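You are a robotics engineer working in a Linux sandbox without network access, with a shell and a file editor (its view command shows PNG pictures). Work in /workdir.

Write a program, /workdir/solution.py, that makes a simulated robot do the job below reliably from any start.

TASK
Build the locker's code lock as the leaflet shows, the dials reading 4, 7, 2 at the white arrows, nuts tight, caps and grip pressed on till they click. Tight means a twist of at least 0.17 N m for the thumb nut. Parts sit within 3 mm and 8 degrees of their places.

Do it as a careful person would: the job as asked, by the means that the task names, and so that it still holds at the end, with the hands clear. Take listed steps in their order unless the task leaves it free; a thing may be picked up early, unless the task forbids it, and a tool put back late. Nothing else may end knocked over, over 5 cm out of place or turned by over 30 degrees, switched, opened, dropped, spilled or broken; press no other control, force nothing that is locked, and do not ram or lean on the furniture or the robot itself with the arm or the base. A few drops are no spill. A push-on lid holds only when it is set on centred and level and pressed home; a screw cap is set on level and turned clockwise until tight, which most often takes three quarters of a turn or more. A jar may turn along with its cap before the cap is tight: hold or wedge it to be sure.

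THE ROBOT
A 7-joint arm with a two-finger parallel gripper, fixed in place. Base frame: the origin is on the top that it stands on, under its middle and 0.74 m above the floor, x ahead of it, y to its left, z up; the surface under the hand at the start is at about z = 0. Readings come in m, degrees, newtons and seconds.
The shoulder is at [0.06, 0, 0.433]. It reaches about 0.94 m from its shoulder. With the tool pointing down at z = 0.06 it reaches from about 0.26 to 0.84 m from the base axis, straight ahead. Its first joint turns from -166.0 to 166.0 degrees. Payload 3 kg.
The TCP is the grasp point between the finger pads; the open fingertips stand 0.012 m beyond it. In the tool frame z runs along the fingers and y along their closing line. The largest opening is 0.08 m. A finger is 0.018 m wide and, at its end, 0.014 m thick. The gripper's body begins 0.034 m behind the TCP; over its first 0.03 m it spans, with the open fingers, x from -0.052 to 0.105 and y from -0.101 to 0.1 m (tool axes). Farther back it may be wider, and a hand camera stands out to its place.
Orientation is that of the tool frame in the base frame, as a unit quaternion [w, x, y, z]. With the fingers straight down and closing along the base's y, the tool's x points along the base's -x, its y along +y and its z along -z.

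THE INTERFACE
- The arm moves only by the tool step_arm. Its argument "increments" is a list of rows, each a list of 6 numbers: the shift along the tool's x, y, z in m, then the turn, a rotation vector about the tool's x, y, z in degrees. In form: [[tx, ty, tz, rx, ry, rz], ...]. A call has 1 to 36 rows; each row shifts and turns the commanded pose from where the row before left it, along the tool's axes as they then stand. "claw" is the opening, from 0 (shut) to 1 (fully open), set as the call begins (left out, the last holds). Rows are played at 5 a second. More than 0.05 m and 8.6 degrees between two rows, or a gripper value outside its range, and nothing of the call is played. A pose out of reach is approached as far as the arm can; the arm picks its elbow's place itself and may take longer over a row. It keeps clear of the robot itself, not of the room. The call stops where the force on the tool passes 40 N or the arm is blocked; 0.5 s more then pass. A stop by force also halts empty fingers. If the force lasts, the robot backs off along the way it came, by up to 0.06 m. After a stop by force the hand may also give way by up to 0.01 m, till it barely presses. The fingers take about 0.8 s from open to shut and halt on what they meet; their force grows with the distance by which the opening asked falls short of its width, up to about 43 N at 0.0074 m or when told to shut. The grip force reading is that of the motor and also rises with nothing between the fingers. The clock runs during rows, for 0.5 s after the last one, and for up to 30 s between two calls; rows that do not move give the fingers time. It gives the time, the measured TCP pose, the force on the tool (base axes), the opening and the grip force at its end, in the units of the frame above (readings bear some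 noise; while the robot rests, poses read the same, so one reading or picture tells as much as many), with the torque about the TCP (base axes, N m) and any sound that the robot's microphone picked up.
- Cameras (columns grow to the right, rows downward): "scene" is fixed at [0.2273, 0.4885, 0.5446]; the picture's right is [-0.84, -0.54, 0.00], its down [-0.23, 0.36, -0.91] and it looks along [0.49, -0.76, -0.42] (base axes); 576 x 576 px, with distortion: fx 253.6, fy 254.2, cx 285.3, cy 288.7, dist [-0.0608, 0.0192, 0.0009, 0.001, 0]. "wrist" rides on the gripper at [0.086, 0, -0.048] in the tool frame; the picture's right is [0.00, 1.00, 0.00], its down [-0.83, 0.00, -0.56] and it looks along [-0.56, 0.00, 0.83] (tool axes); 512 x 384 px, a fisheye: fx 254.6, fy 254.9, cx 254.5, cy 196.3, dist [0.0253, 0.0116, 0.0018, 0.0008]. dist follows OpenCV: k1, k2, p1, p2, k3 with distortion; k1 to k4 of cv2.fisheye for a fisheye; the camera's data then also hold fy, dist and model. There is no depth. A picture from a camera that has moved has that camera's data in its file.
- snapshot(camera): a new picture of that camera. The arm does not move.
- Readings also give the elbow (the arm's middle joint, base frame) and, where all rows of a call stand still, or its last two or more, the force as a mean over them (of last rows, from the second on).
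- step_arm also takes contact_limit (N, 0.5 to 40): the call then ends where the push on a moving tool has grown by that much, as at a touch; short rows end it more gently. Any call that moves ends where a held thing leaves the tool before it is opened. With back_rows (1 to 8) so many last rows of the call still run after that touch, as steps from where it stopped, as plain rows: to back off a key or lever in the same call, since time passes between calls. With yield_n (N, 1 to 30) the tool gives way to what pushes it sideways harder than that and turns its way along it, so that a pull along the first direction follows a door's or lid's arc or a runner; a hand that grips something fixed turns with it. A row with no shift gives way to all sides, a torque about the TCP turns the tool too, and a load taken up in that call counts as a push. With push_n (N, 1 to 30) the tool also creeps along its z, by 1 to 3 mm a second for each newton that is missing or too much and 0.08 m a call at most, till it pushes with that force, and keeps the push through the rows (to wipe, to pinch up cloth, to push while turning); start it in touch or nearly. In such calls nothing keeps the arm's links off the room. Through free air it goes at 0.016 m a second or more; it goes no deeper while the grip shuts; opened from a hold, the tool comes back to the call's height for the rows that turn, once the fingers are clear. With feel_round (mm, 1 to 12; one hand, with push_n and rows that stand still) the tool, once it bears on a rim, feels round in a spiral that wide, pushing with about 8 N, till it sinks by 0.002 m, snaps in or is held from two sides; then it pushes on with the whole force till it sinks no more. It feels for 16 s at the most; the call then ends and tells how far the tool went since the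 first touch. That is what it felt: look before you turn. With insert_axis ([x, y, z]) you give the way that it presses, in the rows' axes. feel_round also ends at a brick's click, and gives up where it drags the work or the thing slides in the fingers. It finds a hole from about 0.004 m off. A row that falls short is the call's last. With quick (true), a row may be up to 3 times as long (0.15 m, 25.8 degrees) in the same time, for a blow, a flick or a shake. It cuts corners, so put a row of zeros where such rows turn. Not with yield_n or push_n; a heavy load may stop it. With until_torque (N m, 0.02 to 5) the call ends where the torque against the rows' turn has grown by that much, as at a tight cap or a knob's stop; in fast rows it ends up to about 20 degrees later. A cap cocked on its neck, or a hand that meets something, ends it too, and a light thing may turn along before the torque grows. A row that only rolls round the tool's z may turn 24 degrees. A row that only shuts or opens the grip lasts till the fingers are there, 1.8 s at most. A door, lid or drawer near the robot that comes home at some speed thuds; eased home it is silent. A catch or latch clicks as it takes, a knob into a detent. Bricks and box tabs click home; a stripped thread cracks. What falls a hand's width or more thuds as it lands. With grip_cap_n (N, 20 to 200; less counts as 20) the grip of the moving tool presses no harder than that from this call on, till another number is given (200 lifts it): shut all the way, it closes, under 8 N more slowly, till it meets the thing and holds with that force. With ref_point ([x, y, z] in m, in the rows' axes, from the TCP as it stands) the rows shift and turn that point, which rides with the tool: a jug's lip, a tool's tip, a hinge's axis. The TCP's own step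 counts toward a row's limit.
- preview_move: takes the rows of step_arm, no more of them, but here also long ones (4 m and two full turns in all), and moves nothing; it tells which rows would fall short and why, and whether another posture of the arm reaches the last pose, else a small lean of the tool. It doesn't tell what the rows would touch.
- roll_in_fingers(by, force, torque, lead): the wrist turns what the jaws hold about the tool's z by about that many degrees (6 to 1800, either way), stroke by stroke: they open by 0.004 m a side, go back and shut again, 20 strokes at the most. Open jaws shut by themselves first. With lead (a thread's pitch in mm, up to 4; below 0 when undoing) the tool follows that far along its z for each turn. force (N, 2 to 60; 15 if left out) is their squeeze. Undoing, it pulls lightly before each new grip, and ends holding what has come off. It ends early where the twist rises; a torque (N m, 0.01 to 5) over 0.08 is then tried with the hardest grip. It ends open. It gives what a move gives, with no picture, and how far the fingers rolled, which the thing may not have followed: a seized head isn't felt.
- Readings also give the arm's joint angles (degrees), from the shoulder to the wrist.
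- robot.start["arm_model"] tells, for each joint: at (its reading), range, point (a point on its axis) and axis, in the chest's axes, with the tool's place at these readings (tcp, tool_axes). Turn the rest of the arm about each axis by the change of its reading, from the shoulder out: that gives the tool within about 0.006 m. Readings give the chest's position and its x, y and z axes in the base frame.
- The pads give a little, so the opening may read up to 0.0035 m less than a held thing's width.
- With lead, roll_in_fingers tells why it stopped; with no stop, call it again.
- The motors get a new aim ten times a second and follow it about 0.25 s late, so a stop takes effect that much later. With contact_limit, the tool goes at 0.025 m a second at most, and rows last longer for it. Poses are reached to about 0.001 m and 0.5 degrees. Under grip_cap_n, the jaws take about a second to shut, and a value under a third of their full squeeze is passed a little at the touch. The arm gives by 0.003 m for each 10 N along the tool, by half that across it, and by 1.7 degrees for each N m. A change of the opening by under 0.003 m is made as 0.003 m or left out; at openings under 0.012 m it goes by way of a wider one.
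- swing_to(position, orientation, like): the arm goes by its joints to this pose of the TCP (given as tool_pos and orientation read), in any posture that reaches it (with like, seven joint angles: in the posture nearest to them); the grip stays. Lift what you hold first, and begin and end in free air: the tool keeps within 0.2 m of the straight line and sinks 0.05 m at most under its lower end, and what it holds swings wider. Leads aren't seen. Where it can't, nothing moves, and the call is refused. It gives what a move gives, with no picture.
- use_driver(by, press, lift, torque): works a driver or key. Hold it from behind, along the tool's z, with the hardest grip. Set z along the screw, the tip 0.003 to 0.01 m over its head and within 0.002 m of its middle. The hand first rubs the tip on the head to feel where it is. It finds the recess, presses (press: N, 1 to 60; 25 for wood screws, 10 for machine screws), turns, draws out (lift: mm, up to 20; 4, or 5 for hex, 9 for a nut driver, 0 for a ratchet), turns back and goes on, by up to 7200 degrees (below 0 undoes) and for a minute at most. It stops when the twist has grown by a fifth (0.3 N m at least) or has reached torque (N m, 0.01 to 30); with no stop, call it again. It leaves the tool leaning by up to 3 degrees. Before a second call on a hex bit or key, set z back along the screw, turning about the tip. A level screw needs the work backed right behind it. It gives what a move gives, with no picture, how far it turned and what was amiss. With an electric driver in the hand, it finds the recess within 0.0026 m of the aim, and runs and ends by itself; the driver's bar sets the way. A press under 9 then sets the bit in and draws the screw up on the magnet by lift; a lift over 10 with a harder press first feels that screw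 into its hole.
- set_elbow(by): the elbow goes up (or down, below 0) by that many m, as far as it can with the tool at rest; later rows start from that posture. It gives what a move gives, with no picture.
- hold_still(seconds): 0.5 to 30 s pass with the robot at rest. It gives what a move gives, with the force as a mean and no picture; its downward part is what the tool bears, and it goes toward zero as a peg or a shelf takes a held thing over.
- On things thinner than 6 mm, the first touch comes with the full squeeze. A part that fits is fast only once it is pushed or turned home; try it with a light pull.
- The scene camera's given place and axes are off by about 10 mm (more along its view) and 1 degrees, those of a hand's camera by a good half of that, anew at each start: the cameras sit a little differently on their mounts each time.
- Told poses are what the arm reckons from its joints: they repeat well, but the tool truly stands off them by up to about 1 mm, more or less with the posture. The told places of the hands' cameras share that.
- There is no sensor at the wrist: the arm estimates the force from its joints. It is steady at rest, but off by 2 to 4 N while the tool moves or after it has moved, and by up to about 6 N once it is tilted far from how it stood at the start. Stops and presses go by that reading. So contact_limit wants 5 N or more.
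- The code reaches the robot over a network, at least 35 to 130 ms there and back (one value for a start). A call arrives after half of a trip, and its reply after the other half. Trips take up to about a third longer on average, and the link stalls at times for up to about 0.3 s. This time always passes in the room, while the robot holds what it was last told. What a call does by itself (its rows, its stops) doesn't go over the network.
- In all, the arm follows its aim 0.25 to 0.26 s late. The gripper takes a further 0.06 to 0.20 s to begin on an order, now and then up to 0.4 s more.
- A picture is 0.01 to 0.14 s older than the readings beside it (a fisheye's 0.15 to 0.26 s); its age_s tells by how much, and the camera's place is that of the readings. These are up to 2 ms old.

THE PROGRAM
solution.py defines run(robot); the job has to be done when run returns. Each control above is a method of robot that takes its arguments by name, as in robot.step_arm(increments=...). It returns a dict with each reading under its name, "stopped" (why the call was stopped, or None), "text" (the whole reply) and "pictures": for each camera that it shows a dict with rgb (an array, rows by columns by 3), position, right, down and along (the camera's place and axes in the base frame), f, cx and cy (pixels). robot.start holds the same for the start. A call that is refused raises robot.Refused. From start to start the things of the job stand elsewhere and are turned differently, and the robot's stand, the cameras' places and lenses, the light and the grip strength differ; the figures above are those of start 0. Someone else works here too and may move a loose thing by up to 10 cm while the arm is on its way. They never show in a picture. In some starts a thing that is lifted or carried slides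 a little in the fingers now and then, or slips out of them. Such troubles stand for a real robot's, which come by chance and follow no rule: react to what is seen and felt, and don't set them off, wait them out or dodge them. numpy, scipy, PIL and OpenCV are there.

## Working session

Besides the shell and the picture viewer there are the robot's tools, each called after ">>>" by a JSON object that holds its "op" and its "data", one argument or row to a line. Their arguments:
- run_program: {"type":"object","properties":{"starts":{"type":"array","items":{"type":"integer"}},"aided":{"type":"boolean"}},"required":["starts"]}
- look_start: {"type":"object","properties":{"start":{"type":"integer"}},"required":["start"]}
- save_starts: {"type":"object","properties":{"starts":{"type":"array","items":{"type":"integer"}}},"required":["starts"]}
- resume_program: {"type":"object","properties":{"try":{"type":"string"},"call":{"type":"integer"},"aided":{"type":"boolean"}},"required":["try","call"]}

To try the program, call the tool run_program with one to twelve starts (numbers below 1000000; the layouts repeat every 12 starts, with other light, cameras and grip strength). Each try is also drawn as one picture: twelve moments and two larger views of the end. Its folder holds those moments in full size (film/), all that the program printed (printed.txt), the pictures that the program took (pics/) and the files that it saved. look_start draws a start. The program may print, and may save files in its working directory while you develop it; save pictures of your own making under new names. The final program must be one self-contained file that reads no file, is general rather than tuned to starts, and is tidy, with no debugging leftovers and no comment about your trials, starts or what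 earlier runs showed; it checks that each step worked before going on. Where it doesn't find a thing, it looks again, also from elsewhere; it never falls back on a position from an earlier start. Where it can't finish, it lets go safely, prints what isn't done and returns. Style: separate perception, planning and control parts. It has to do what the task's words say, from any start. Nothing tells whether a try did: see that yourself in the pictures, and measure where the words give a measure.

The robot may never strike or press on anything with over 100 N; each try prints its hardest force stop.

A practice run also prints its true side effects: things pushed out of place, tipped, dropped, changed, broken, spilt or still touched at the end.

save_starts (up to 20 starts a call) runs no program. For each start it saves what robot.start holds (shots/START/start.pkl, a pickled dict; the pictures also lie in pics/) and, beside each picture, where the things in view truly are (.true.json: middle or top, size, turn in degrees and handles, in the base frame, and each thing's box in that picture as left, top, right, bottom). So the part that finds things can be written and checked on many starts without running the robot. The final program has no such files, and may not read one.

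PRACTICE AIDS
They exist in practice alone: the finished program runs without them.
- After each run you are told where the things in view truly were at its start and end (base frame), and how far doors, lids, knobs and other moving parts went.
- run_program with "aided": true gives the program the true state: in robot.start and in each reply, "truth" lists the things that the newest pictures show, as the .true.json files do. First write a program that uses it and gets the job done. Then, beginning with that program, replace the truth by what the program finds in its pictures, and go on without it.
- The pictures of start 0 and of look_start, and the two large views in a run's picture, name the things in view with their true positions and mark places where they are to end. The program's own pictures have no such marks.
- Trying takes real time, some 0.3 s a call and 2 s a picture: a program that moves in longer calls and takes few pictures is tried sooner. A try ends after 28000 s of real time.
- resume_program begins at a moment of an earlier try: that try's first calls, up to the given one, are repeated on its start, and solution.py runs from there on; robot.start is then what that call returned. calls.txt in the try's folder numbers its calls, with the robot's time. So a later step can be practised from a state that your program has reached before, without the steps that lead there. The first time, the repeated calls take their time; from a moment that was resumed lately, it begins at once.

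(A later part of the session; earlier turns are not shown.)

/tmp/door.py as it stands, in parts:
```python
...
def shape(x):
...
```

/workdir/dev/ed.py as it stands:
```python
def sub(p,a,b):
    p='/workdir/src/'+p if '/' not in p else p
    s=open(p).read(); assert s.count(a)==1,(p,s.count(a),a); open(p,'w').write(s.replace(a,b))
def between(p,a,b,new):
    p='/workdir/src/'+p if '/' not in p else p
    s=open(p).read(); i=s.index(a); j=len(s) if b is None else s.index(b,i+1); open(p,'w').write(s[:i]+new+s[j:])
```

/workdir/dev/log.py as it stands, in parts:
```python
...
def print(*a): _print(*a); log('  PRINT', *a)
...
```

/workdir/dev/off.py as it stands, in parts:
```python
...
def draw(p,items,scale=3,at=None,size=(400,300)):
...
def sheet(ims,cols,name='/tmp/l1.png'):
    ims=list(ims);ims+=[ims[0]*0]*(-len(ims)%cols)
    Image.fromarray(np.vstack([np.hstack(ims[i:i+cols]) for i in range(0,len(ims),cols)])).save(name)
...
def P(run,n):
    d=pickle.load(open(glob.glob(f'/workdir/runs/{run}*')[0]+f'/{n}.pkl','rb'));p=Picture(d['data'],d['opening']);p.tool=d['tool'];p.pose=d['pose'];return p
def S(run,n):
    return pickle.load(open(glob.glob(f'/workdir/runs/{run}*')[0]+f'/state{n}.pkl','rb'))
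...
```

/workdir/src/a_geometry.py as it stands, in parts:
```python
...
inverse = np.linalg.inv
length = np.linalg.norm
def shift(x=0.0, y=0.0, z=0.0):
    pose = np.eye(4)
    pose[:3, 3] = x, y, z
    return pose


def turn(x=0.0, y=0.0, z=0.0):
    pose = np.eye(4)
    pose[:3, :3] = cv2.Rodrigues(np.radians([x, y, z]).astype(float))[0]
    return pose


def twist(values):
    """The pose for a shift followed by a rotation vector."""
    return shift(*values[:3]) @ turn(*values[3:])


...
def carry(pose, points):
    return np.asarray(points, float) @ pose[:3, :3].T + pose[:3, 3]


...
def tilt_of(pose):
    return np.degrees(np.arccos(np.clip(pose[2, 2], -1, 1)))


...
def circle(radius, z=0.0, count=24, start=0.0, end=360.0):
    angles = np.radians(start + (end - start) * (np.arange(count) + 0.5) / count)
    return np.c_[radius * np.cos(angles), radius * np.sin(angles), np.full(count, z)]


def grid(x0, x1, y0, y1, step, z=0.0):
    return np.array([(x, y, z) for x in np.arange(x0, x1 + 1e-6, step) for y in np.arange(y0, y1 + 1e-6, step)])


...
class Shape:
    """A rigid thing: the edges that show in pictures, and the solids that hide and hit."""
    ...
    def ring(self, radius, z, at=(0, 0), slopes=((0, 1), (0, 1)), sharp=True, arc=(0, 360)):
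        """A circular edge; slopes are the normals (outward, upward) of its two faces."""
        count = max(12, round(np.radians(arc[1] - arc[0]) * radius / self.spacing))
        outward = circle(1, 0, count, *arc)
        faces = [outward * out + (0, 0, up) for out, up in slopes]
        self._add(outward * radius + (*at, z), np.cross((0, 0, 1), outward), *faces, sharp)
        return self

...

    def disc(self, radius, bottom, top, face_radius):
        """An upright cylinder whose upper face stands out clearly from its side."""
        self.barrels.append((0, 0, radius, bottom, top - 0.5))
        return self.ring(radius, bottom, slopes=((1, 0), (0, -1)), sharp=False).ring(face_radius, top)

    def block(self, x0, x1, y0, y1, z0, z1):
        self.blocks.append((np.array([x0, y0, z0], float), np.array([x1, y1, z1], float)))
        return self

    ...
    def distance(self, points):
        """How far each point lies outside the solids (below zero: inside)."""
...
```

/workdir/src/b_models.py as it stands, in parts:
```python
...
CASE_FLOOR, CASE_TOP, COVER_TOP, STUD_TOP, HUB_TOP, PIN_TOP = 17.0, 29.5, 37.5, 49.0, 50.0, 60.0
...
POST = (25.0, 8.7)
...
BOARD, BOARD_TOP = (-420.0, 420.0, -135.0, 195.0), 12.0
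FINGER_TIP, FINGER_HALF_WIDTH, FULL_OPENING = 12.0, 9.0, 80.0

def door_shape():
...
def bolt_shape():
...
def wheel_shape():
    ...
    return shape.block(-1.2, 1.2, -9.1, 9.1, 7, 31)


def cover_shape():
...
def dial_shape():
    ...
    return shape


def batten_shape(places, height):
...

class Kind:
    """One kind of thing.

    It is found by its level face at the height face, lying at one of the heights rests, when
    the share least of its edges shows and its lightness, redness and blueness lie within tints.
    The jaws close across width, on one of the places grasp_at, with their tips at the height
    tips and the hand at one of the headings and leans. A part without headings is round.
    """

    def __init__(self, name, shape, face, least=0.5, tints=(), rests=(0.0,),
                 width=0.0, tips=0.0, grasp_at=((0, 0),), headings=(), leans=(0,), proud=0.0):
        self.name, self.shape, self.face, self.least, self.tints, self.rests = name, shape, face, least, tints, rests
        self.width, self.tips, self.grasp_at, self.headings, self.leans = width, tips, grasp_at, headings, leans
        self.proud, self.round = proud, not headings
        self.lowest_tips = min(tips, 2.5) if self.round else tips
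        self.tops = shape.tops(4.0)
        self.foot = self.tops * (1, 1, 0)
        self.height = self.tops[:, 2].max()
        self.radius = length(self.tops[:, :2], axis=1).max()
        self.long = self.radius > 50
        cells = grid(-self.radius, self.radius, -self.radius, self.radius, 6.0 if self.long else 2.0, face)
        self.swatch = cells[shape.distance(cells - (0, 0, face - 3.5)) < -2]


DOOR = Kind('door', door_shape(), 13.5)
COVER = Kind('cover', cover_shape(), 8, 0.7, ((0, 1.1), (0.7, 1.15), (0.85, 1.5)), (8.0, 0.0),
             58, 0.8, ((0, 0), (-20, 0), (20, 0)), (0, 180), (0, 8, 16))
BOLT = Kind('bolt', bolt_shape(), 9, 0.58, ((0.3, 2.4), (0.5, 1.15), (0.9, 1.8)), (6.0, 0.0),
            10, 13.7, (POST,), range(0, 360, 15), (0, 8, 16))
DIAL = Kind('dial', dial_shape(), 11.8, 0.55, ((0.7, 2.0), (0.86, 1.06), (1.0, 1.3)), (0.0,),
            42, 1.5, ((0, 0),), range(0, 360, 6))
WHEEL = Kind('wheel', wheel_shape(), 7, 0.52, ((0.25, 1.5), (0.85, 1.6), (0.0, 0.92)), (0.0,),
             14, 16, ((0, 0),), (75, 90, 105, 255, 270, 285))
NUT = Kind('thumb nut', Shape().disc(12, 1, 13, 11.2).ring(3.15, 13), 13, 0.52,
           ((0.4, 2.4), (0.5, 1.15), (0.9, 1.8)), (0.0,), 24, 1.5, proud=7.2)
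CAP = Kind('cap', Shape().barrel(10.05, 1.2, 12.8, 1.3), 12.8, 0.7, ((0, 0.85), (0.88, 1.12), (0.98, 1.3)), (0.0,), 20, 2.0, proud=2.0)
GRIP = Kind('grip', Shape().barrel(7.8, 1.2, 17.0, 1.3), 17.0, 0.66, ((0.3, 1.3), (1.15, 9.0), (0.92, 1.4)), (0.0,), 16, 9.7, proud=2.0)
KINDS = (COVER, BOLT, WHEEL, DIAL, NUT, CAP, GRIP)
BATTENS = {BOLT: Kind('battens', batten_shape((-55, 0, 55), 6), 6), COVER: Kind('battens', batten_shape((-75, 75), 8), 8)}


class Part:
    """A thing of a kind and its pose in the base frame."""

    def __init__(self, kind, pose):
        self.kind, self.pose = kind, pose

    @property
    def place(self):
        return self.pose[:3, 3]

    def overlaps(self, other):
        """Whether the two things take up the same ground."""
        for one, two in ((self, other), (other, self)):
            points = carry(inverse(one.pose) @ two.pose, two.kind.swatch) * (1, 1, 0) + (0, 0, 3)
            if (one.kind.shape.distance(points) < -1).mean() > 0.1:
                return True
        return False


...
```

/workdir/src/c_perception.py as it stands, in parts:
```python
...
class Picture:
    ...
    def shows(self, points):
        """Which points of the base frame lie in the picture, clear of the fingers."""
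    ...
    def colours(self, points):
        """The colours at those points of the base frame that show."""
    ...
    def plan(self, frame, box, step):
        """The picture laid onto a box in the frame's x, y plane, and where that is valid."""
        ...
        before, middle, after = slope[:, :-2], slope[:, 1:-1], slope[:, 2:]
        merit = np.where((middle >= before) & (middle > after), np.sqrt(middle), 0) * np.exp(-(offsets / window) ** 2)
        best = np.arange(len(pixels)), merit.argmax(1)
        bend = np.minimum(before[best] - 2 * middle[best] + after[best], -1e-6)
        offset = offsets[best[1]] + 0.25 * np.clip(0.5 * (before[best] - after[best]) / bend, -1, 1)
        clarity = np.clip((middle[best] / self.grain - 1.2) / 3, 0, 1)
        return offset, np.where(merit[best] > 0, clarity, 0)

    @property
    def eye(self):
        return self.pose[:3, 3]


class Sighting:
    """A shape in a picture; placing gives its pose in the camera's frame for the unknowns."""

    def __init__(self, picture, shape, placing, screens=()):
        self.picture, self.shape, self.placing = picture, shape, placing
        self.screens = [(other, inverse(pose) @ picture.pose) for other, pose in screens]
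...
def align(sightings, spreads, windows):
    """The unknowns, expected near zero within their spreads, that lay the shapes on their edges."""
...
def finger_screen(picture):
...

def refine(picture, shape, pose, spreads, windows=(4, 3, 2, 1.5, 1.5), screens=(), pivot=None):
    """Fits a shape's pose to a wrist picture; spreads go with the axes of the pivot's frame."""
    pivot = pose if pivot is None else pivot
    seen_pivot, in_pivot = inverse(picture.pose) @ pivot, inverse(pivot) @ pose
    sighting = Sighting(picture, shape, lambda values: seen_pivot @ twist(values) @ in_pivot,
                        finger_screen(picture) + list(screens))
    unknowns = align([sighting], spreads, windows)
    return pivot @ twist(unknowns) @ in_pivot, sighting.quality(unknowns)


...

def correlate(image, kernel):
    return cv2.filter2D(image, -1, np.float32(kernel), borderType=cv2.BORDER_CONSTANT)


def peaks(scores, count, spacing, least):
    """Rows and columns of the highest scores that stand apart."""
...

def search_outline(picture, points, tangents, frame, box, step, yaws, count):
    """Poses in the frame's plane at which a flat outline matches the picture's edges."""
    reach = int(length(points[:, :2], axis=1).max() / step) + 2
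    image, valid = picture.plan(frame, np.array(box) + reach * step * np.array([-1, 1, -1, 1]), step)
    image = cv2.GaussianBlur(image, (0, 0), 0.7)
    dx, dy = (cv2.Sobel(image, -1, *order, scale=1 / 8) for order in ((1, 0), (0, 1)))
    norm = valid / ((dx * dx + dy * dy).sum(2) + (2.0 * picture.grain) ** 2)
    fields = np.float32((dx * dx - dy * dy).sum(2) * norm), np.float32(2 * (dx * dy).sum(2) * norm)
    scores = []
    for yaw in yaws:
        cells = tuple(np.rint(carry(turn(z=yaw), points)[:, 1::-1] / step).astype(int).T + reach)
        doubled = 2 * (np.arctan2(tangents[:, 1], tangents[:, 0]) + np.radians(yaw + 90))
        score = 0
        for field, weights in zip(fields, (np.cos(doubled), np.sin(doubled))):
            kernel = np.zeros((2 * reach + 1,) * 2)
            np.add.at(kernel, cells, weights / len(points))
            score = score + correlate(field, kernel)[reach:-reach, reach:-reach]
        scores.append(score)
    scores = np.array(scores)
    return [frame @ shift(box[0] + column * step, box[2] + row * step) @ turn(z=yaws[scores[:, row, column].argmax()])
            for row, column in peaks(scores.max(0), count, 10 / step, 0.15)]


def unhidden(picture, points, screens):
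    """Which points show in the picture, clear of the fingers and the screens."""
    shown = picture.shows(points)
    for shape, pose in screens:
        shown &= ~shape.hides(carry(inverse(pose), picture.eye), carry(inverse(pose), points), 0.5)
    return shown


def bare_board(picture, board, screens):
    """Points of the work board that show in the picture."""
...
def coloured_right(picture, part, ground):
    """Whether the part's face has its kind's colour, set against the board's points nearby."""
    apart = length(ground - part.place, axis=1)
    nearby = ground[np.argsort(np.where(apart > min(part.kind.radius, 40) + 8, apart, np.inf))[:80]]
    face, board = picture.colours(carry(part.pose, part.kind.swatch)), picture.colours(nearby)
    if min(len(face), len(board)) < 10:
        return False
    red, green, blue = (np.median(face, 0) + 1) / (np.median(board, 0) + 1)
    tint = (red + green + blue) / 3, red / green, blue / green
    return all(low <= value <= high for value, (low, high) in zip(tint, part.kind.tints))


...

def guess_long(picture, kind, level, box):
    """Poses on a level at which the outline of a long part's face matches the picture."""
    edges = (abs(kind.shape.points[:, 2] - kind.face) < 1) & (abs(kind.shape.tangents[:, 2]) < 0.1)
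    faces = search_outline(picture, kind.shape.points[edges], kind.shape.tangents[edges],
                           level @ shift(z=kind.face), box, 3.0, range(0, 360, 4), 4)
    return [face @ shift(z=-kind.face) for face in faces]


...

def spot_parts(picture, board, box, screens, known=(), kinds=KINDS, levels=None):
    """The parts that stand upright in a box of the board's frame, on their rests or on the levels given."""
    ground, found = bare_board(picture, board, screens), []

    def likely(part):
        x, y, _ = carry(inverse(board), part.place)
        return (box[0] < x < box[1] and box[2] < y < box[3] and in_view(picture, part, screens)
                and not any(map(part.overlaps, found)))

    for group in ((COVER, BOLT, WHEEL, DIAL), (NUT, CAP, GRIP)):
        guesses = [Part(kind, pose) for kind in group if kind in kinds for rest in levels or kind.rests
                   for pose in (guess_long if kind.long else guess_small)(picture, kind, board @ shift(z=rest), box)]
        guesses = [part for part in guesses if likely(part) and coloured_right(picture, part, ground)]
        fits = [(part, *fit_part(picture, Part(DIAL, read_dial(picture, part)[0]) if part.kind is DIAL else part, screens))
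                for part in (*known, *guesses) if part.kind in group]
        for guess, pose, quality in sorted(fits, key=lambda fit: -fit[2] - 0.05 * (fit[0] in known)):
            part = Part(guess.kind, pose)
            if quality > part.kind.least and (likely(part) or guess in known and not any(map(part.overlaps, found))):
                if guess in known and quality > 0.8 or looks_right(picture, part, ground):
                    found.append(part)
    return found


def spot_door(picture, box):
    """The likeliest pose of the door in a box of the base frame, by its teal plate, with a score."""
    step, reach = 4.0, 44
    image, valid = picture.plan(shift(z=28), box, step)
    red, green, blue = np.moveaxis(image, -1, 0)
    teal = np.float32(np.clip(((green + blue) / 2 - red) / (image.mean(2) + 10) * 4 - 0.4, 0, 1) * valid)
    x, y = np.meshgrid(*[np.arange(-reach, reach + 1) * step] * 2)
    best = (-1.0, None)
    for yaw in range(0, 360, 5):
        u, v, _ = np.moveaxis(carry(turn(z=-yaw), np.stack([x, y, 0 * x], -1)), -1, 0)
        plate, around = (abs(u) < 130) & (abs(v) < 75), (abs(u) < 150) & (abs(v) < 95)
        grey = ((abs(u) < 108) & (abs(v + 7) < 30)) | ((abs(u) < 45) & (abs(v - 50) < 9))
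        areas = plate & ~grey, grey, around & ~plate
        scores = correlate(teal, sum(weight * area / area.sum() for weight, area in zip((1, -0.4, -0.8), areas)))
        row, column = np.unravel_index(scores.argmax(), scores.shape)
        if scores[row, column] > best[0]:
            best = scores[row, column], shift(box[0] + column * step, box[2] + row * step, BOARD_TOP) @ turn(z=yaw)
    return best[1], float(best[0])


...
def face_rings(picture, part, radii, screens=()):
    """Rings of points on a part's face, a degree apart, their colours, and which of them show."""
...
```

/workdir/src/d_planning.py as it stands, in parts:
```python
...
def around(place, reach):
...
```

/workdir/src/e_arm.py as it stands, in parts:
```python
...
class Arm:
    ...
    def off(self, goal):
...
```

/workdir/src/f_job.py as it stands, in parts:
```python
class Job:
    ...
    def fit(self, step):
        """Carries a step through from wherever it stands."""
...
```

View /tmp/l1.png

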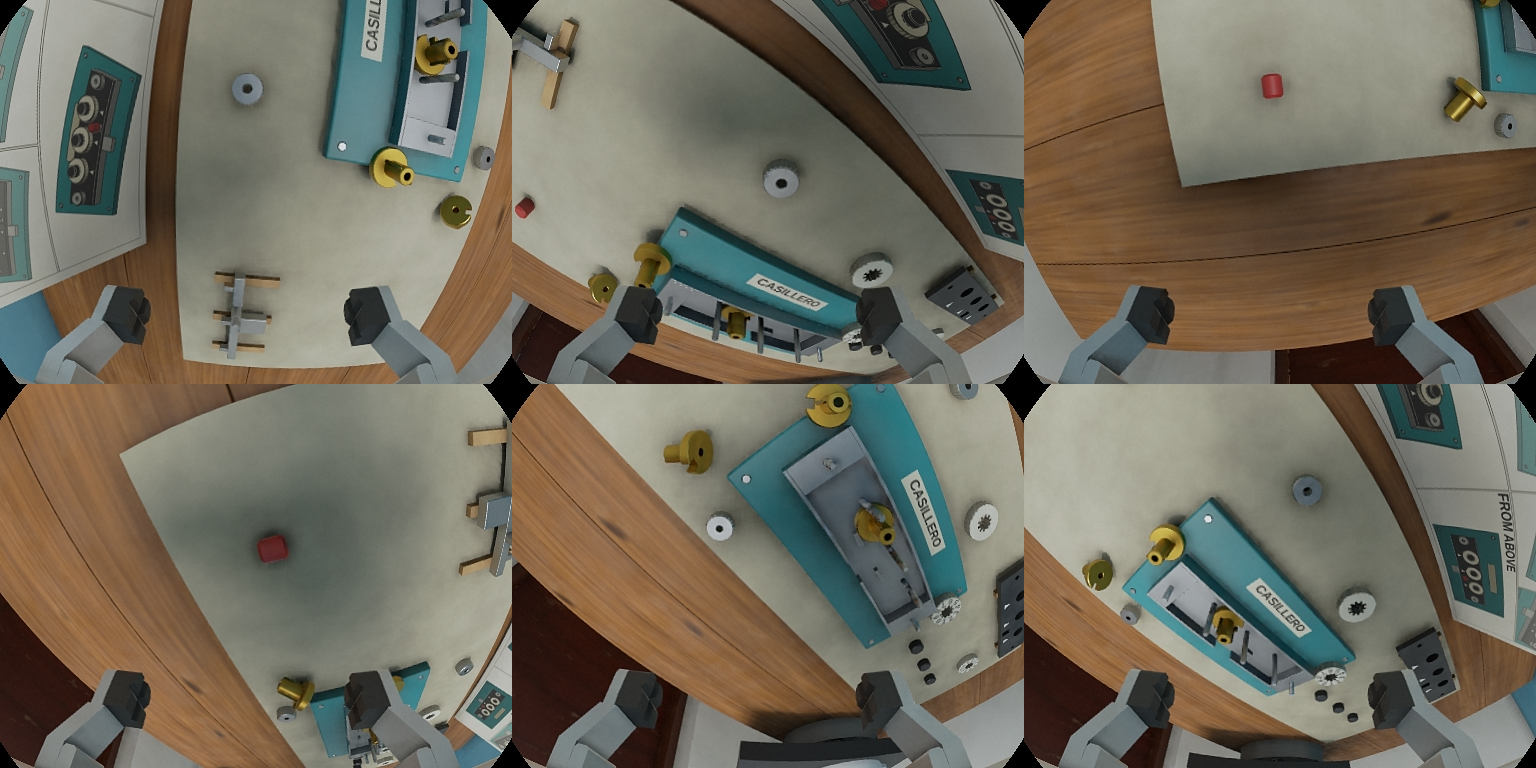

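```bash
cd /workdir && cp -r src src_ctx6 && python3 - <<'E'
exec(open('dev/ed.py').read())
# ---- geometry
sub('a_geometry.py','''    def disc(self, radius, bottom, top, face_radius):''','''    def button(self, radius, height, chamfer):
        """An upright cylinder that is chamfered at both ends."""
        self.barrels.append((0, 0, radius, chamfer, height - chamfer))
        for z, up in ((0, -1), (height, 1)):
            self.ring(radius, z - up * chamfer, slopes=((1, 0), (1, up)), sharp=False)
            self.ring(radius - chamfer, z, slopes=((1, up), (0, up)), sharp=False)
        return self

    def disc(self, radius, bottom, top, face_radius):''')
sub('a_geometry.py','''        return self.ring(radius, bottom, slopes=((1, 0), (0, -1)), sharp=False).ring(face_radius, top)''',
'''        self.ring(radius, bottom, slopes=((1, 0), (0, -1)), sharp=False)
        return self.ring(face_radius, top, slopes=((1, 0), (0, 1)))''')
# ---- models
between('b_models.py','class Kind:','class Part:','''class Kind:
    """One kind of thing.

    It is found by its level face at the height face, lying at one of the heights rests, when
    the share least of its edges shows and its lightness, redness and blueness lie within tints.
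    The jaws close across width, on one of the places grasp_at, with their tips at the height
    tips and the hand at one of the headings and leans. A part without headings is round; it
    stands proud of its seat till it is made fast. A small part lies on its side with the tilt
    lying, is then taken at the height waist of its axis, and rocks upright from the tilt poise.
    """

    def __init__(self, name, shape, face, least=0.5, tints=(), rests=(0.0,), width=0.0, tips=0.0,
                 grasp_at=((0, 0),), headings=(), leans=(0,), proud=0.0, lying=90.0, waist=None, poise=0.0):
        self.name, self.shape, self.face, self.least, self.tints, self.rests = name, shape, face, least, tints, rests
        self.width, self.tips, self.grasp_at, self.headings, self.leans = width, tips, grasp_at, headings, leans
        self.proud, self.lying, self.waist, self.poise = proud, lying, waist or face / 2, poise
        self.round = not headings
        self.lowest_tips = min(tips, 2.5) if self.round else tips
        self.tops = shape.tops(4.0)
        self.foot = self.tops * (1, 1, 0)
        self.hull = np.vstack([self.tops, self.foot])
        self.height = self.tops[:, 2].max()
        self.radius = length(self.tops[:, :2], axis=1).max()
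        self.long = self.radius > 50
        cells = grid(-self.radius, self.radius, -self.radius, self.radius, 6.0 if self.long else 2.0, face)
        self.swatch = cells[shape.distance(cells - (0, 0, face - 3.5)) < -2]


DOOR = Kind('door', door_shape(), face=13.5)
COVER = Kind('cover', cover_shape(), face=8, least=0.7, tints=((0, 1.1), (0.7, 1.15), (0.85, 1.5)), rests=(8.0, 0.0),
             width=58, tips=0.8, grasp_at=((0, 0), (-20, 0), (20, 0)), headings=(0, 180), leans=(0, 8, 16))
BOLT = Kind('bolt', bolt_shape(), face=9, least=0.58, tints=((0.3, 2.4), (0.5, 1.15), (0.9, 1.8)), rests=(6.0, 0.0),
            width=10, tips=13.7, grasp_at=(POST,), headings=range(0, 360, 15), leans=(0, 8, 16))
DIAL = Kind('dial', dial_shape(), face=11.8, least=0.55, tints=((0.7, 2.0), (0.86, 1.06), (1.0, 1.3)),
            width=42, tips=1.5, headings=range(0, 360, 6), poise=55)
WHEEL = Kind('wheel', wheel_shape(), face=7, least=0.52, tints=((0.25, 1.5), (0.85, 1.6), (0.0, 0.92)),
             width=14, tips=16, headings=(75, 90, 105, 255, 270, 285), lying=111, waist=24, poise=48)
NUT = Kind('thumb nut', Shape().disc(12, 1, 13, 11.2).ring(3.15, 13), face=13, least=0.52,
           tints=((0.4, 2.4), (0.5, 1.15), (0.9, 1.8)), width=24, tips=1.5, proud=7.2, poise=45)
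CAP = Kind('cap', Shape().button(10.05, 12.8, 1.3), face=12.8, least=0.7,
           tints=((0, 0.85), (0.88, 1.12), (0.98, 1.3)), width=20, tips=2.0, proud=2.0, poise=40)
GRIP = Kind('grip', Shape().button(7.8, 17.0, 1.3), face=17.0, least=0.66,
            tints=((0.3, 1.3), (1.15, 9.0), (0.92, 1.4)), width=16, tips=9.7, proud=2.0, poise=26)
KINDS = (COVER, BOLT, WHEEL, DIAL, NUT, CAP, GRIP)
BATTENS = {BOLT: Kind('battens', batten_shape((-55, 0, 55), 6), face=6),
           COVER: Kind('battens', batten_shape((-75, 75), 8), face=8)}


def grounded(kind, pose, height):
    """The pose raised or lowered till the part's lowest point is at the height."""
    return shift(z=height - carry(pose, kind.hull)[:, 2].min()) @ pose


def flipped(kind, pose):
    """The pose in which a part takes up the same room the other way up."""
    return pose @ shift(z=kind.face) @ turn(y=180)


''')
sub('b_models.py','''    def overlaps(self, other):''','''    @property
    def middle(self):
        return carry(self.pose, (0, 0, self.kind.height / 2))

    @property
    def tops(self):
        """Points on the part that the hand may meet from above."""
        return carry(self.pose, self.kind.tops if tilt_of(self.pose) < 45 else self.kind.hull)

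    def overlaps(self, other):''')
# ---- perception
between('c_perception.py','def refine(','def correlate(','''def refine(pictures, shape, pose, spreads, windows=(4, 3, 2, 1.5, 1.5), screens=(), pivot=None):
    """A shape's pose fitted to wrist pictures, and the fit's quality; spreads go with the axes of the pivot's frame."""
    pivot = pose if pivot is None else pivot
    in_pivot = inverse(pivot) @ pose
    sightings = [Sighting(picture, shape, lambda values, seen=inverse(picture.pose) @ pivot: seen @ twist(values) @ in_pivot,
                          finger_screen(picture) + list(screens)) for picture in pictures]
    unknowns = align(sightings, spreads, windows)
    return pivot @ twist(unknowns) @ in_pivot, np.mean([sighting.quality(unknowns) for sighting in sightings])


''')
s=open('src/c_perception.py').read().replace('refine(picture, ','refine([picture], '); open('src/c_perception.py','w').write(s)
s=open('src/f_job.py').read().replace('refine(picture, ','refine([picture], '); open('src/f_job.py','w').write(s)
between('c_perception.py','def search_outline(','def unhidden(','''def search_outlines(picture, outlines, frame, box, step, count):
    """Where in the frame's plane flat outlines match the picture's edges.

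    An outline is a pose, which is returned shifted to each place found, with points and tangents in the plane.
    """
    reach = int(max(length(points[:, :2], axis=1).max() for _, points, _ in outlines) / step) + 2
    image, valid = picture.plan(frame, np.array(box) + reach * step * np.array([-1, 1, -1, 1]), step)
    image = cv2.GaussianBlur(image, (0, 0), 0.7)
    dx, dy = (cv2.Sobel(image, -1, *order, scale=1 / 8) for order in ((1, 0), (0, 1)))
    norm = valid / ((dx * dx + dy * dy).sum(2) + (2.0 * picture.grain) ** 2)
    fields = np.float32((dx * dx - dy * dy).sum(2) * norm), np.float32(2 * (dx * dy).sum(2) * norm)
    scores = []
    for _, points, tangents in outlines:
        cells = tuple(np.rint(points[:, 1::-1] / step).astype(int).T + reach)
        doubled = 2 * np.arctan2(tangents[:, 0], -tangents[:, 1])
        score = 0
        for field, weights in zip(fields, (np.cos(doubled), np.sin(doubled))):
            kernel = np.zeros((2 * reach + 1,) * 2)
            np.add.at(kernel, cells, weights / len(points))
            score = score + correlate(field, kernel)[reach:-reach, reach:-reach]
        scores.append(score)
    scores = np.array(scores)
    return [frame @ shift(box[0] + column * step, box[2] + row * step) @ outlines[scores[:, row, column].argmax()][0]
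            for row, column in peaks(scores.max(0), count, 10 / step, 0.15)]


''')
between('c_perception.py','def guess_long(','def spot_parts(','''def guess_long(picture, kind, level, box, attitudes=(np.eye(4),)):
    """Poses on a level at which the outline of a long part's face matches the picture, in any turn."""
    edges = (abs(kind.shape.points[:, 2] - kind.face) < 1) & (abs(kind.shape.tangents[:, 2]) < 0.1)
    poses = [turn(z=yaw) @ shift(z=-kind.face) @ attitude for yaw in range(0, 360, 4) for attitude in attitudes]
    outlines = [(pose, carry(pose, kind.shape.points[edges]), kind.shape.tangents[edges] @ pose[:3, :3].T) for pose in poses]
    return search_outlines(picture, outlines, level @ shift(z=kind.face), box, 3.0, 4)


def guess_small(picture, kind, level, box, attitudes=(np.eye(4),)):
    """Poses on a level at which a small part matches the picture, sought tile by tile as it looks there."""
    def outline(pose, eye):
        points, tangents = kind.shape.edges(carry(inverse(pose), eye))
        starts, ends = (eye + (ray - eye) * (eye[2] / (eye[2] - ray[:, 2:]))
                        for ray in (carry(pose, points), carry(pose, points + 0.1 * tangents)))
        return pose, starts, ends - starts

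    plane = level @ shift(z=kind.face)
    tile = 0.3 * carry(inverse(plane), picture.eye)[2]
    poses = []
    for middle in grid(box[0] + tile / 2, box[1] + tile / 2, box[2] + tile / 2, box[3] + tile / 2, tile):
        eye = carry(inverse(plane), picture.eye) - middle
        if length(eye[:2]) < 1.3 * eye[2] and picture.shows(carry(plane, middle + circle(tile / 2, 0, 4))).any():
            poses += search_outlines(picture, [outline(shift(z=-kind.face) @ attitude, eye) for attitude in attitudes],
                                     plane @ shift(*middle), tile * np.array([-0.5, 0.5, -0.5, 0.5]), 1.2, 3)
    return poses


''')
sub('c_perception.py',"def spot_parts(picture, board, box, screens, known=(), kinds=KINDS, levels=None):\n    \"\"\"The parts that stand upright in a box of the board's frame, on their rests or on the levels given.\"\"\"",
 "def spot_parts(picture, board, box, screens, known):\n    \"\"\"The parts that stand upright in a box of the board's frame; the known ones are tried first.\"\"\"")
sub('c_perception.py',"for kind in group if kind in kinds for rest in levels or kind.rests","for kind in group for rest in kind.rests")
sub('c_perception.py','''    face, board = picture.colours(carry(part.pose, part.kind.swatch)), picture.colours(nearby)''',
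'''    depth = 3.5 if tilt_of(part.pose) > 15 else 0.0
    face, board = picture.colours(carry(part.pose, part.kind.swatch - (0, 0, depth))), picture.colours(nearby)''')
sub('c_perception.py','''def spot_door(''','''def fallen_attitudes(kind):
    """Poses on a level in which a part may lie after a fall; a long part's turn is left open."""
    if kind.long:
        turns = [turn(y=tilt) for tilt in (0, 12, -12, 24, -24)]
    else:
        turns = [np.eye(4)] + [turn(z=yaw) @ turn(y=tilt) for tilt, step in ((35, 45), (kind.lying, 20))
                               for yaw in range(0, 360, step)]
    return [grounded(kind, pose @ shift(z=-kind.height / 2), 0) for pose in turns]


def fit_fallen(pictures, part, screens):
    """A part fitted to the pictures with all its freedom, and the fit's quality."""
    windows = (9, 7, 5, 4, 3, 2, 1.5) if part.kind.long else (5, 4, 3, 2, 1.5)
    pose, quality = refine(pictures, part.kind.shape, part.pose, (4, 4, 3, 10, 10, 10), windows, screens, shift(*part.middle))
    return Part(part.kind, pose), quality


def spot_fallen(pictures, kind, board, box, screens, others):
    """The likeliest parts of a kind, lying anyhow and on anything in a box of the board's frame, apart from the others."""
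    def likely(part, picture):
        shown = unhidden(picture, carry(part.pose, kind.swatch), screens).mean() > 0.5
        free = all(other.kind.shape.distance(carry(inverse(other.pose), [part.middle]))[0] > 2
                   and length(other.middle - part.middle) > 12 for other in others)
        return shown and free and coloured_right(picture, part, bare_board(picture, board, screens))

    guess, attitudes = guess_long if kind.long else guess_small, fallen_attitudes(kind)
    guesses = [Part(kind, pose) for picture in pictures for level in (-3, 16, 35, 54)
               for pose in guess(picture, kind, board @ shift(z=level), box, attitudes) if likely(Part(kind, pose), picture)]
    fits = sorted((fit_fallen(pictures, part, screens) for part in guesses), key=lambda fit: -fit[1])
    return [(part, quality) for part, quality in fits if likely(part, pictures[0])]


def spot_door(''')
E
cat > dev/fallen.py <<'E'
exec(open('/workdir/dev/off.py').read())
mounts,corr,board,door,loose,built,battens=S('031',0)
ALL={k.name:k for k in (*KINDS,DOOR)}
others=[Part(DOOR,door)]+[Part(ALL[n],T) for n,T in loose]
screens=[(DOOR.shape,door)]
cases=[(WHEEL,(3,4),(605,188,43)),(WHEEL,(7,8),(557,290,24)),(WHEEL,(11,12),(523,130,46)),(DIAL,(15,16),(439,-3,32)),(DIAL,(34,36),(548,-5,18)),(NUT,(21,22),(495,258,19)),(GRIP,(29,30),(687,389,20))]
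ims=[]
for kind,ns,true in cases:
    ps=[P('031','p%d'%n) for n in ns]; c=carry(inverse(board),true)
    for pics,reach in ((ps[:1],110),(ps,25)):
        t=time.time(); r=spot_fallen(pics,kind,board,around(c,reach),screens,others)
        print(kind.name,len(pics),'%.1fs'%(time.time()-t),len(r),' | '.join('%s t%.0f q%.2f'%((p.middle-true).round(0),tilt_of(p.pose),q) for p,q in r[:5]))
    for p in ps: ims.append(draw(p,[(kind.shape,r[0][0].pose)] if r else [],3,true,(256,220)))
sheet(ims,6)
E
python3 dev/fallen.py
```

```text
wheel 1 7.5s 86 [109. -13. -26.] t117 q0.79 | [ -1.  95. -24.] t111 q0.77 | [ 61. -86.  40.] t130 q0.76 | [-0.  1. -1.] t2 q0.74 | [-0.  1. -1.] t1 q0.73
wheel 2 2.0s 13 [ 1.  1. -1.] t1 q0.72 | [ 1.  1. -1.] t1 q0.71 | [  8.  14. -21.] t108 q0.55 | [-14.  -2.   1.] t104 q0.50 | [-10.  10.  -5.] t112 q0.44
wheel 1 7.7s 100 [-26. 130.  -4.] t120 q0.79 | [  49. -102.   17.] t1 q0.79 | [ -7. 102.  55.] t117 q0.75 | [-5.  4. 14.] t111 q0.74 | [ 56. -98.  16.] t118 q0.64
wheel 2 2.6s 19 [-8.  1.  1.] t112 q0.81 | [-3. -1. -3.] t116 q0.52 | [-10. -24.   2.] t116 q0.50 | [ 3. -2. -2.] t113 q0.49 | [-17. -16.  -1.] t122 q0.48
wheel 1 6.2s 57 [106. -97.  44.] t43 q0.87 | [169. -36.  45.] t43 q0.78 | [122. -82.  44.] t43 q0.77 | [118. -84.  45.] t43 q0.77 | [ 0.  1. -4.] t1 q0.77
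wheel 2 2.0s 6 [-0.  1. -1.] t2 q0.75 | [ 1.  1. -1.] t2 q0.65 | [  5. -11.  -5.] t112 q0.41 | [-1.  1. 17.] t2 q0.38 | [15. -7. 10.] t113 q0.38
dial 1 7.9s 80 [1. 1. 0.] t1 q0.95 | [79. 66. 43.] t91 q0.88 | [72. 59. 39.] t91 q0.82 | [26. 49. 59.] t94 q0.79 | [87. 67. -2.] t95 q0.73
dial 2 2.6s 28 [1. 0. 0.] t1 q0.91 | [ 1. -6. -3.] t87 q0.53 | [ 3. 29. 39.] t92 q0.51 | [  7. -19.  -1.] t92 q0.49 | [-5. -9. 17.] t90 q0.48
dial 1 4.6s 40 [-1. -1. -2.] t1 q0.89 | [5. 4. 6.] t3 q0.81 | [7. 4. 6.] t89 q0.76 | [-33. 124.  33.] t89 q0.73 | [86.  2. 69.] t80 q0.72
dial 2 1.8s 14 [ 0.  0. -0.] t0 q0.86 | [ 0.  0. -0.] t0 q0.86 | [14.  8. 13.] t91 q0.47 | [ 0.  0. 11.] t11 q0.44 | [ 6.  5. 11.] t94 q0.43
thumb nut 1 5.3s 143 [ 78. -74.  44.] t90 q0.76 | [ 2. -2.  5.] t10 q0.74 | [ 6. -4. 16.] t15 q0.73 | [  25. -188.   22.] t72 q0.73 | [  63. -149.   22.] t73 q0.72
thumb nut 2 2.3s 56 [ 0.  0. -0.] t2 q0.84 | [ 0.  0. -0.] t2 q0.84 | [ 0.  0. -0.] t2 q0.83 | [ 1. -5. -2.] t87 q0.57 | [ 4. -3. 12.] t11 q0.52
grip 1 3.7s 10 [ 1.  1. -0.] t40 q0.78 | [ 1.  4. 19.] t82 q0.75 | [ 4. -2. -0.] t44 q0.67 | [ 2.  8. 18.] t37 q0.64 | [-0.  2. 16.] t25 q0.56
grip 2 1.4s 6 [3. 2. 4.] t34 q0.66 | [ 0.  2. -1.] t40 q0.64 | [ 2.  2. 10.] t82 q0.58 | [-0.  2. 13.] t23 q0.47 | [-3.  6. 54.] t10 q0.30
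```

View /tmp/l1.png

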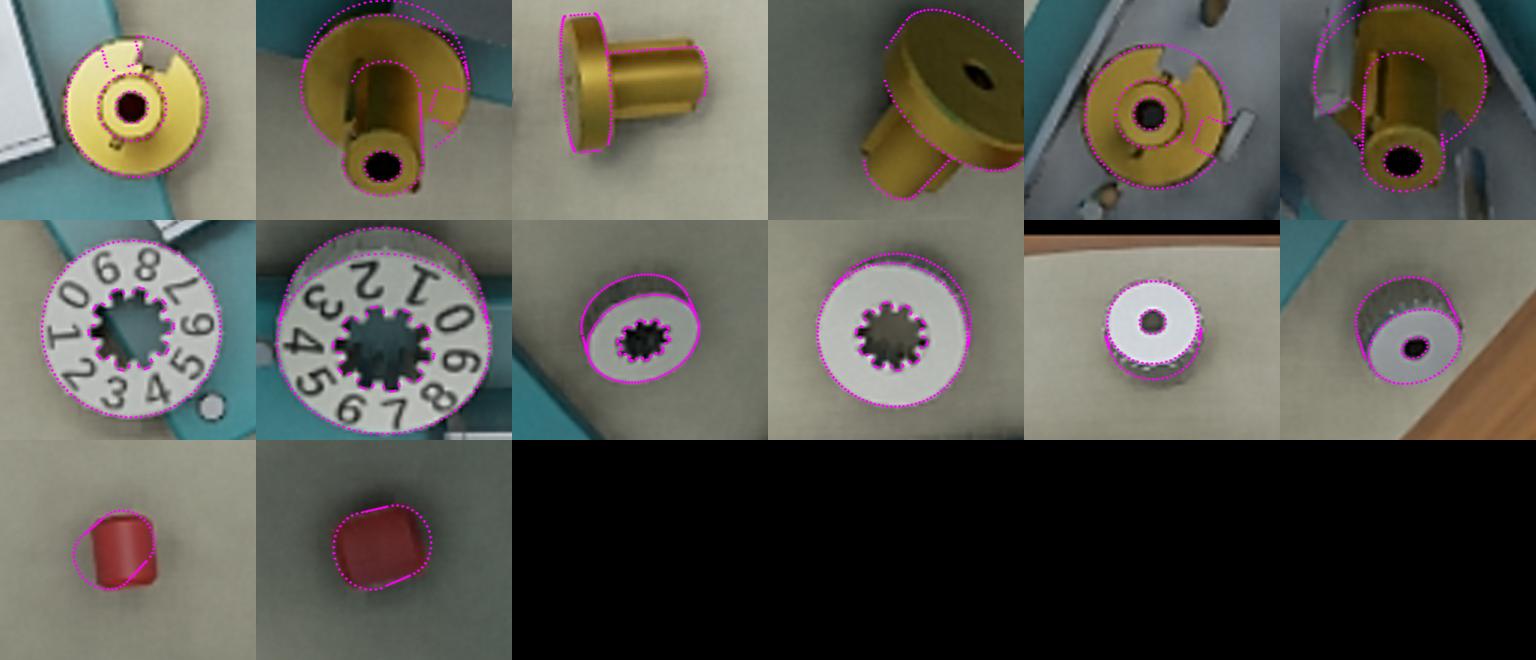

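```bash
cd /workdir && python3 - <<'E'
exec(open('dev/ed.py').read())
between('c_perception.py','def spot_fallen(','def spot_door(','''def spot_fallen(pictures, kind, board, box, screens, others):
    """A part of a kind that lies anyhow and on anything in a box of the board's frame, apart from the others; or None."""
    first, attitudes = pictures[0], fallen_attitudes(kind)
    ground = bare_board(first, board, screens)

    def likely(part):
        apart = all(other.kind.shape.distance(carry(inverse(other.pose), [part.middle]))[0] > 2
                    and (other.kind is not kind or length(other.middle - part.middle) > 15) for other in others)
        return (apart and unhidden(first, carry(part.pose, kind.swatch), screens).mean() > 0.4
                and coloured_right(first, part, ground))

    def best(parts):
        fits = [fit_fallen(pictures, part, screens) for part in parts if likely(part)]
        return max((fit for fit in fits if likely(fit[0])), key=lambda fit: fit[1], default=(None, 0.0))

    guess = guess_long if kind.long else guess_small
    part, quality = best(Part(kind, pose) for level in np.arange(-BOARD_TOP, PIN_TOP + 1, 12)
                         for pose in guess(first, kind, board @ shift(z=level), box, attitudes))
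    if part is not None and not kind.long:
        turned = [Part(kind, attitude) for attitude in attitudes]
        part, quality = best([part] + [Part(kind, shift(*part.middle - other.middle) @ other.pose) for other in turned])
    return part if quality > 0.6 else None


def upside_down(pictures, part):
    """Whether a dial's digits, or the bore of a cap or the grip, show at the wrong end of the part."""
    radii, marked_end = ((13, 15.5, 18), 1) if part.kind is DIAL else ((1.0, 5.2), -1)
    doubt = 0.0
    for picture, (end, pose) in itertools.product(pictures, ((1, part.pose), (-1, flipped(part.kind, part.pose)))):
        sight = carry(inverse(pose), picture.eye) - (0, 0, part.kind.face)
        if sight[2] > 0.25 * length(sight):
            dark, light = np.percentile(face_rings(picture, Part(part.kind, pose), radii)[1].mean(2), (12, 75))
            doubt += end * marked_end * (dark / light - 0.7)
    return part.kind in (DIAL, CAP, GRIP) and doubt > 0


''')
E
cat > dev/fallen.py <<'E'
exec(open('/workdir/dev/off.py').read())
mounts,corr,board,door,loose,built,battens=S('031',0)
ALL={k.name:k for k in (*KINDS,DOOR)}
fallen=[(WHEEL,(3,4),(605,188,43)),(WHEEL,(7,8),(557,290,24)),(WHEEL,(11,12),(523,130,46)),(DIAL,(15,16),(439,-3,32)),(DIAL,(34,36),(548,-5,18)),(NUT,(21,22),(495,258,19)),(GRIP,(29,30),(687,389,20))]
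others=[Part(DOOR,door)]+[Part(ALL[n],T) for n,T in loose]
screens=[(DOOR.shape,door)]
ims=[]
_ff=fit_fallen;Q=[]
def fit_fallen(*a):
    r=_ff(*a);Q.append(r);return r
for kind,ns,true in fallen:
    ps=[P('031','p%d'%n) for n in ns]; c=carry(inverse(board),true);Q.clear()
    t=time.time(); r=spot_fallen(ps,kind,board,around(c+(30,-20,0),90),screens,others)
    Q.sort(key=lambda f:-f[1]); far=[f for f in Q if length(f[0].middle-true)>20]
    print(kind.name,'%.1fs'%(time.time()-t),len(Q),' | '.join('%s t%.0f q%.2f'%((p.middle-true).round(0),tilt_of(p.pose),q) for p,q in Q[:2]+far[:2]), r and upside_down(ps,r))
    for p in ps: ims.append(draw(p,[(kind.shape,r.pose)] if r else [],3,true,(256,220)))
sheet(ims,6)
E
python3 dev/fallen.py
```

```text
wheel 9.4s 107 [ 1.  1. -1.] t1 q0.71 | [ 1.  1. -1.] t1 q0.71 | [ -1.  81. -14.] t33 q0.64 | [  3.  85. -11.] t7 q0.60 False
wheel 9.6s 124 [-21. 104.  35.] t119 q0.60 | [-9.  1. -7.] t105 q0.60 | [-21. 104.  35.] t119 q0.60 | [-22. 105.  34.] t119 q0.59 None
wheel 8.3s 77 [ 1.  1. -5.] t3 q0.57 | [ 1.  1. -5.] t2 q0.57 | [-37.  77.  39.] t122 q0.48 | [-20.  95.  39.] t122 q0.48 None
dial 10.6s 118 [1. 0. 0.] t1 q0.91 | [1. 0. 0.] t1 q0.91 | [26. 48. 60.] t94 q0.77 | [-34.  23.  14.] t92 q0.59 False
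dial 5.1s 74 [ 0.  0. -0.] t0 q0.86 | [ 0.  0. -0.] t0 q0.86 | [-27. 109.  48.] t90 q0.58 | [-20.  99.  61.] t89 q0.55 True
thumb nut 6.4s 180 [ 0.  0. -0.] t2 q0.84 | [ 0.  0. -0.] t2 q0.84 | [ 50. -25.  55.] t84 q0.60 | [ -12. -123.   15.] t93 q0.48 False
grip 5.0s 43 [ 1.  1. -0.] t92 q0.89 | [ 1.  1. -0.] t92 q0.88 | [-1.  3. 28.] t16 q0.29 | [-2.  4. 44.] t7 q0.27 False
```

View /tmp/l1.png

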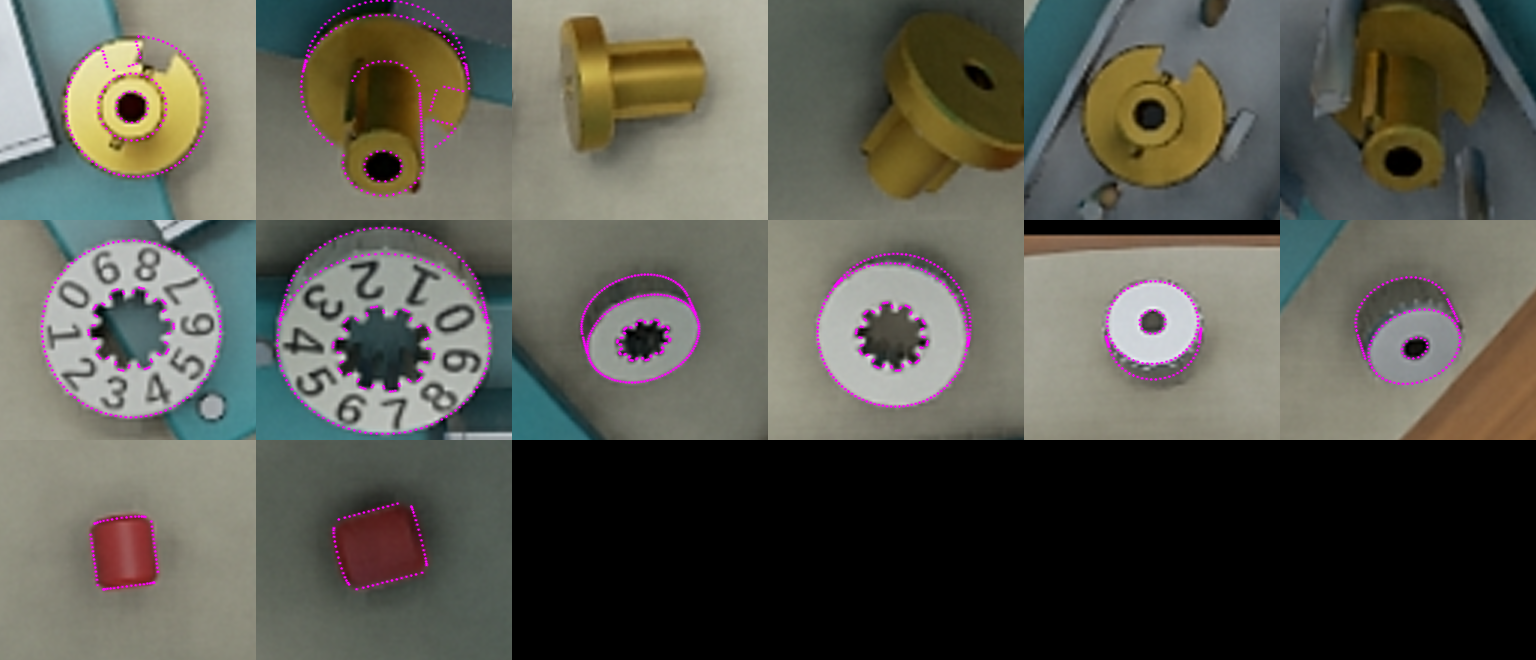

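```bash
cd /workdir && python3 - <<'E'
exec(open('dev/ed.py').read())
sub('b_models.py','''        self.swatch = cells[shape.distance(cells - (0, 0, face - 3.5)) < -2]
''','''        self.swatch = cells[shape.distance(cells - (0, 0, face - 3.5)) < -2]
        self.core = self.swatch - (0, 0, 3.5)
''')
sub('b_models.py','''FINGER_TIP, FINGER_HALF''','''GROUND = Shape().block(*BOARD, -BOARD_TOP, 0).block(-2000, 2000, -2000, 2000, -100, -BOARD_TOP)
FINGER_TIP, FINGER_HALF''')
sub('c_perception.py','''    depth = 3.5 if tilt_of(part.pose) > 15 else 0.0
    face, board = picture.colours(carry(part.pose, part.kind.swatch - (0, 0, depth))), picture.colours(nearby)''',
'''    probes = part.kind.swatch if tilt_of(part.pose) < 15 else part.kind.core
    face, board = picture.colours(carry(part.pose, probes)), picture.colours(nearby)''')
between('c_perception.py','def spot_fallen(','def upside_down(','''def rests_on(part, solids, slack):
    """Whether the part touches one of the solids, each a shape and its pose, without sinking into them."""
    def gaps(points):
        return np.min([shape.distance(carry(inverse(pose) @ part.pose, points)) for shape, pose in solids], 0)

    return gaps(part.kind.hull).min() < 3 + slack and (gaps(part.kind.core) < -slack).mean() < 0.3


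def spot_fallen(pictures, kind, board, box, screens, others):
    """A part of a kind that lies anyhow, on or beside the others, in a box of the board's frame; or None."""
    first, attitudes = pictures[0], fallen_attitudes(kind)
    ground = bare_board(first, board, screens)
    solids = [(GROUND, board)] + [(other.kind.shape, other.pose) for other in others]

    def likely(part, slack):
        return (unhidden(first, carry(part.pose, kind.swatch), screens).mean() > 0.4
                and coloured_right(first, part, ground) and rests_on(part, solids, slack))

    def ranked(parts, slack):
        fits = [fit_fallen(pictures, part, screens) for part in parts if likely(part, 6)]
        return sorted((fit for fit in fits if likely(fit[0], slack)), key=lambda fit: -fit[1])

    guess = guess_long if kind.long else guess_small
    fits = ranked([Part(kind, pose) for level in np.arange(-BOARD_TOP, PIN_TOP + 1, 12)
                   for pose in guess(first, kind, board @ shift(z=level), box, attitudes)], 6)
    fits = ranked([part for part, _ in fits[:12]], 3)
    turned = [Part(kind, shift(*part.middle - Part(kind, pose).middle) @ pose)
              for part, _ in fits[:1] for pose in attitudes if not kind.long]
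    fits = ranked([part for part, _ in fits[:4] + ranked(turned, 3)[:4]], 1)
    return fits[0][0] if fits and fits[0][1] > 0.6 else None


''')
E
python3 dev/fallen.py
```

```text
wheel 8.5s 75 [ 1.  1. -1.] t1 q0.72 | [ 1.  1. -1.] t1 q0.72 | [ -1.  81. -14.] t33 q0.64 | [ -1.  80. -13.] t33 q0.64 False
wheel 8.0s 68 [-8.  1.  1.] t112 q0.82 | [-8.  1.  1.] t112 q0.82 | [-20.   3. -13.] t107 q0.46 | [-20.   3. -14.] t107 q0.46 False
wheel 6.6s 35 [ -6.  -3. -25.] t142 q0.66 | [ -5.  -3. -25.] t146 q0.66 | [ -6.  -3. -25.] t142 q0.66 | [ -5.  -3. -25.] t146 q0.66 False
dial 9.5s 73 [1. 0. 0.] t1 q0.92 | [1. 0. 0.] t1 q0.91 | [-34.  23.  14.] t92 q0.59 | [-59.  47.   6.] t92 q0.55 False
dial 5.3s 69 [0. 0. 0.] t0 q0.86 | [ 0.  0. -0.] t0 q0.86 | [-27. 109.  48.] t90 q0.59 | [-27. 109.  48.] t90 q0.58 True
thumb nut 5.2s 100 [ 0.  0. -0.] t2 q0.84 | [ 0.  0. -0.] t2 q0.84 | [ -12. -123.   15.] t93 q0.48 | [ -12. -123.   14.] t92 q0.47 False
grip 4.8s 49 [ 1.  1. -0.] t92 q0.89 | [-0.  2. -0.] t88 q0.89 False
```

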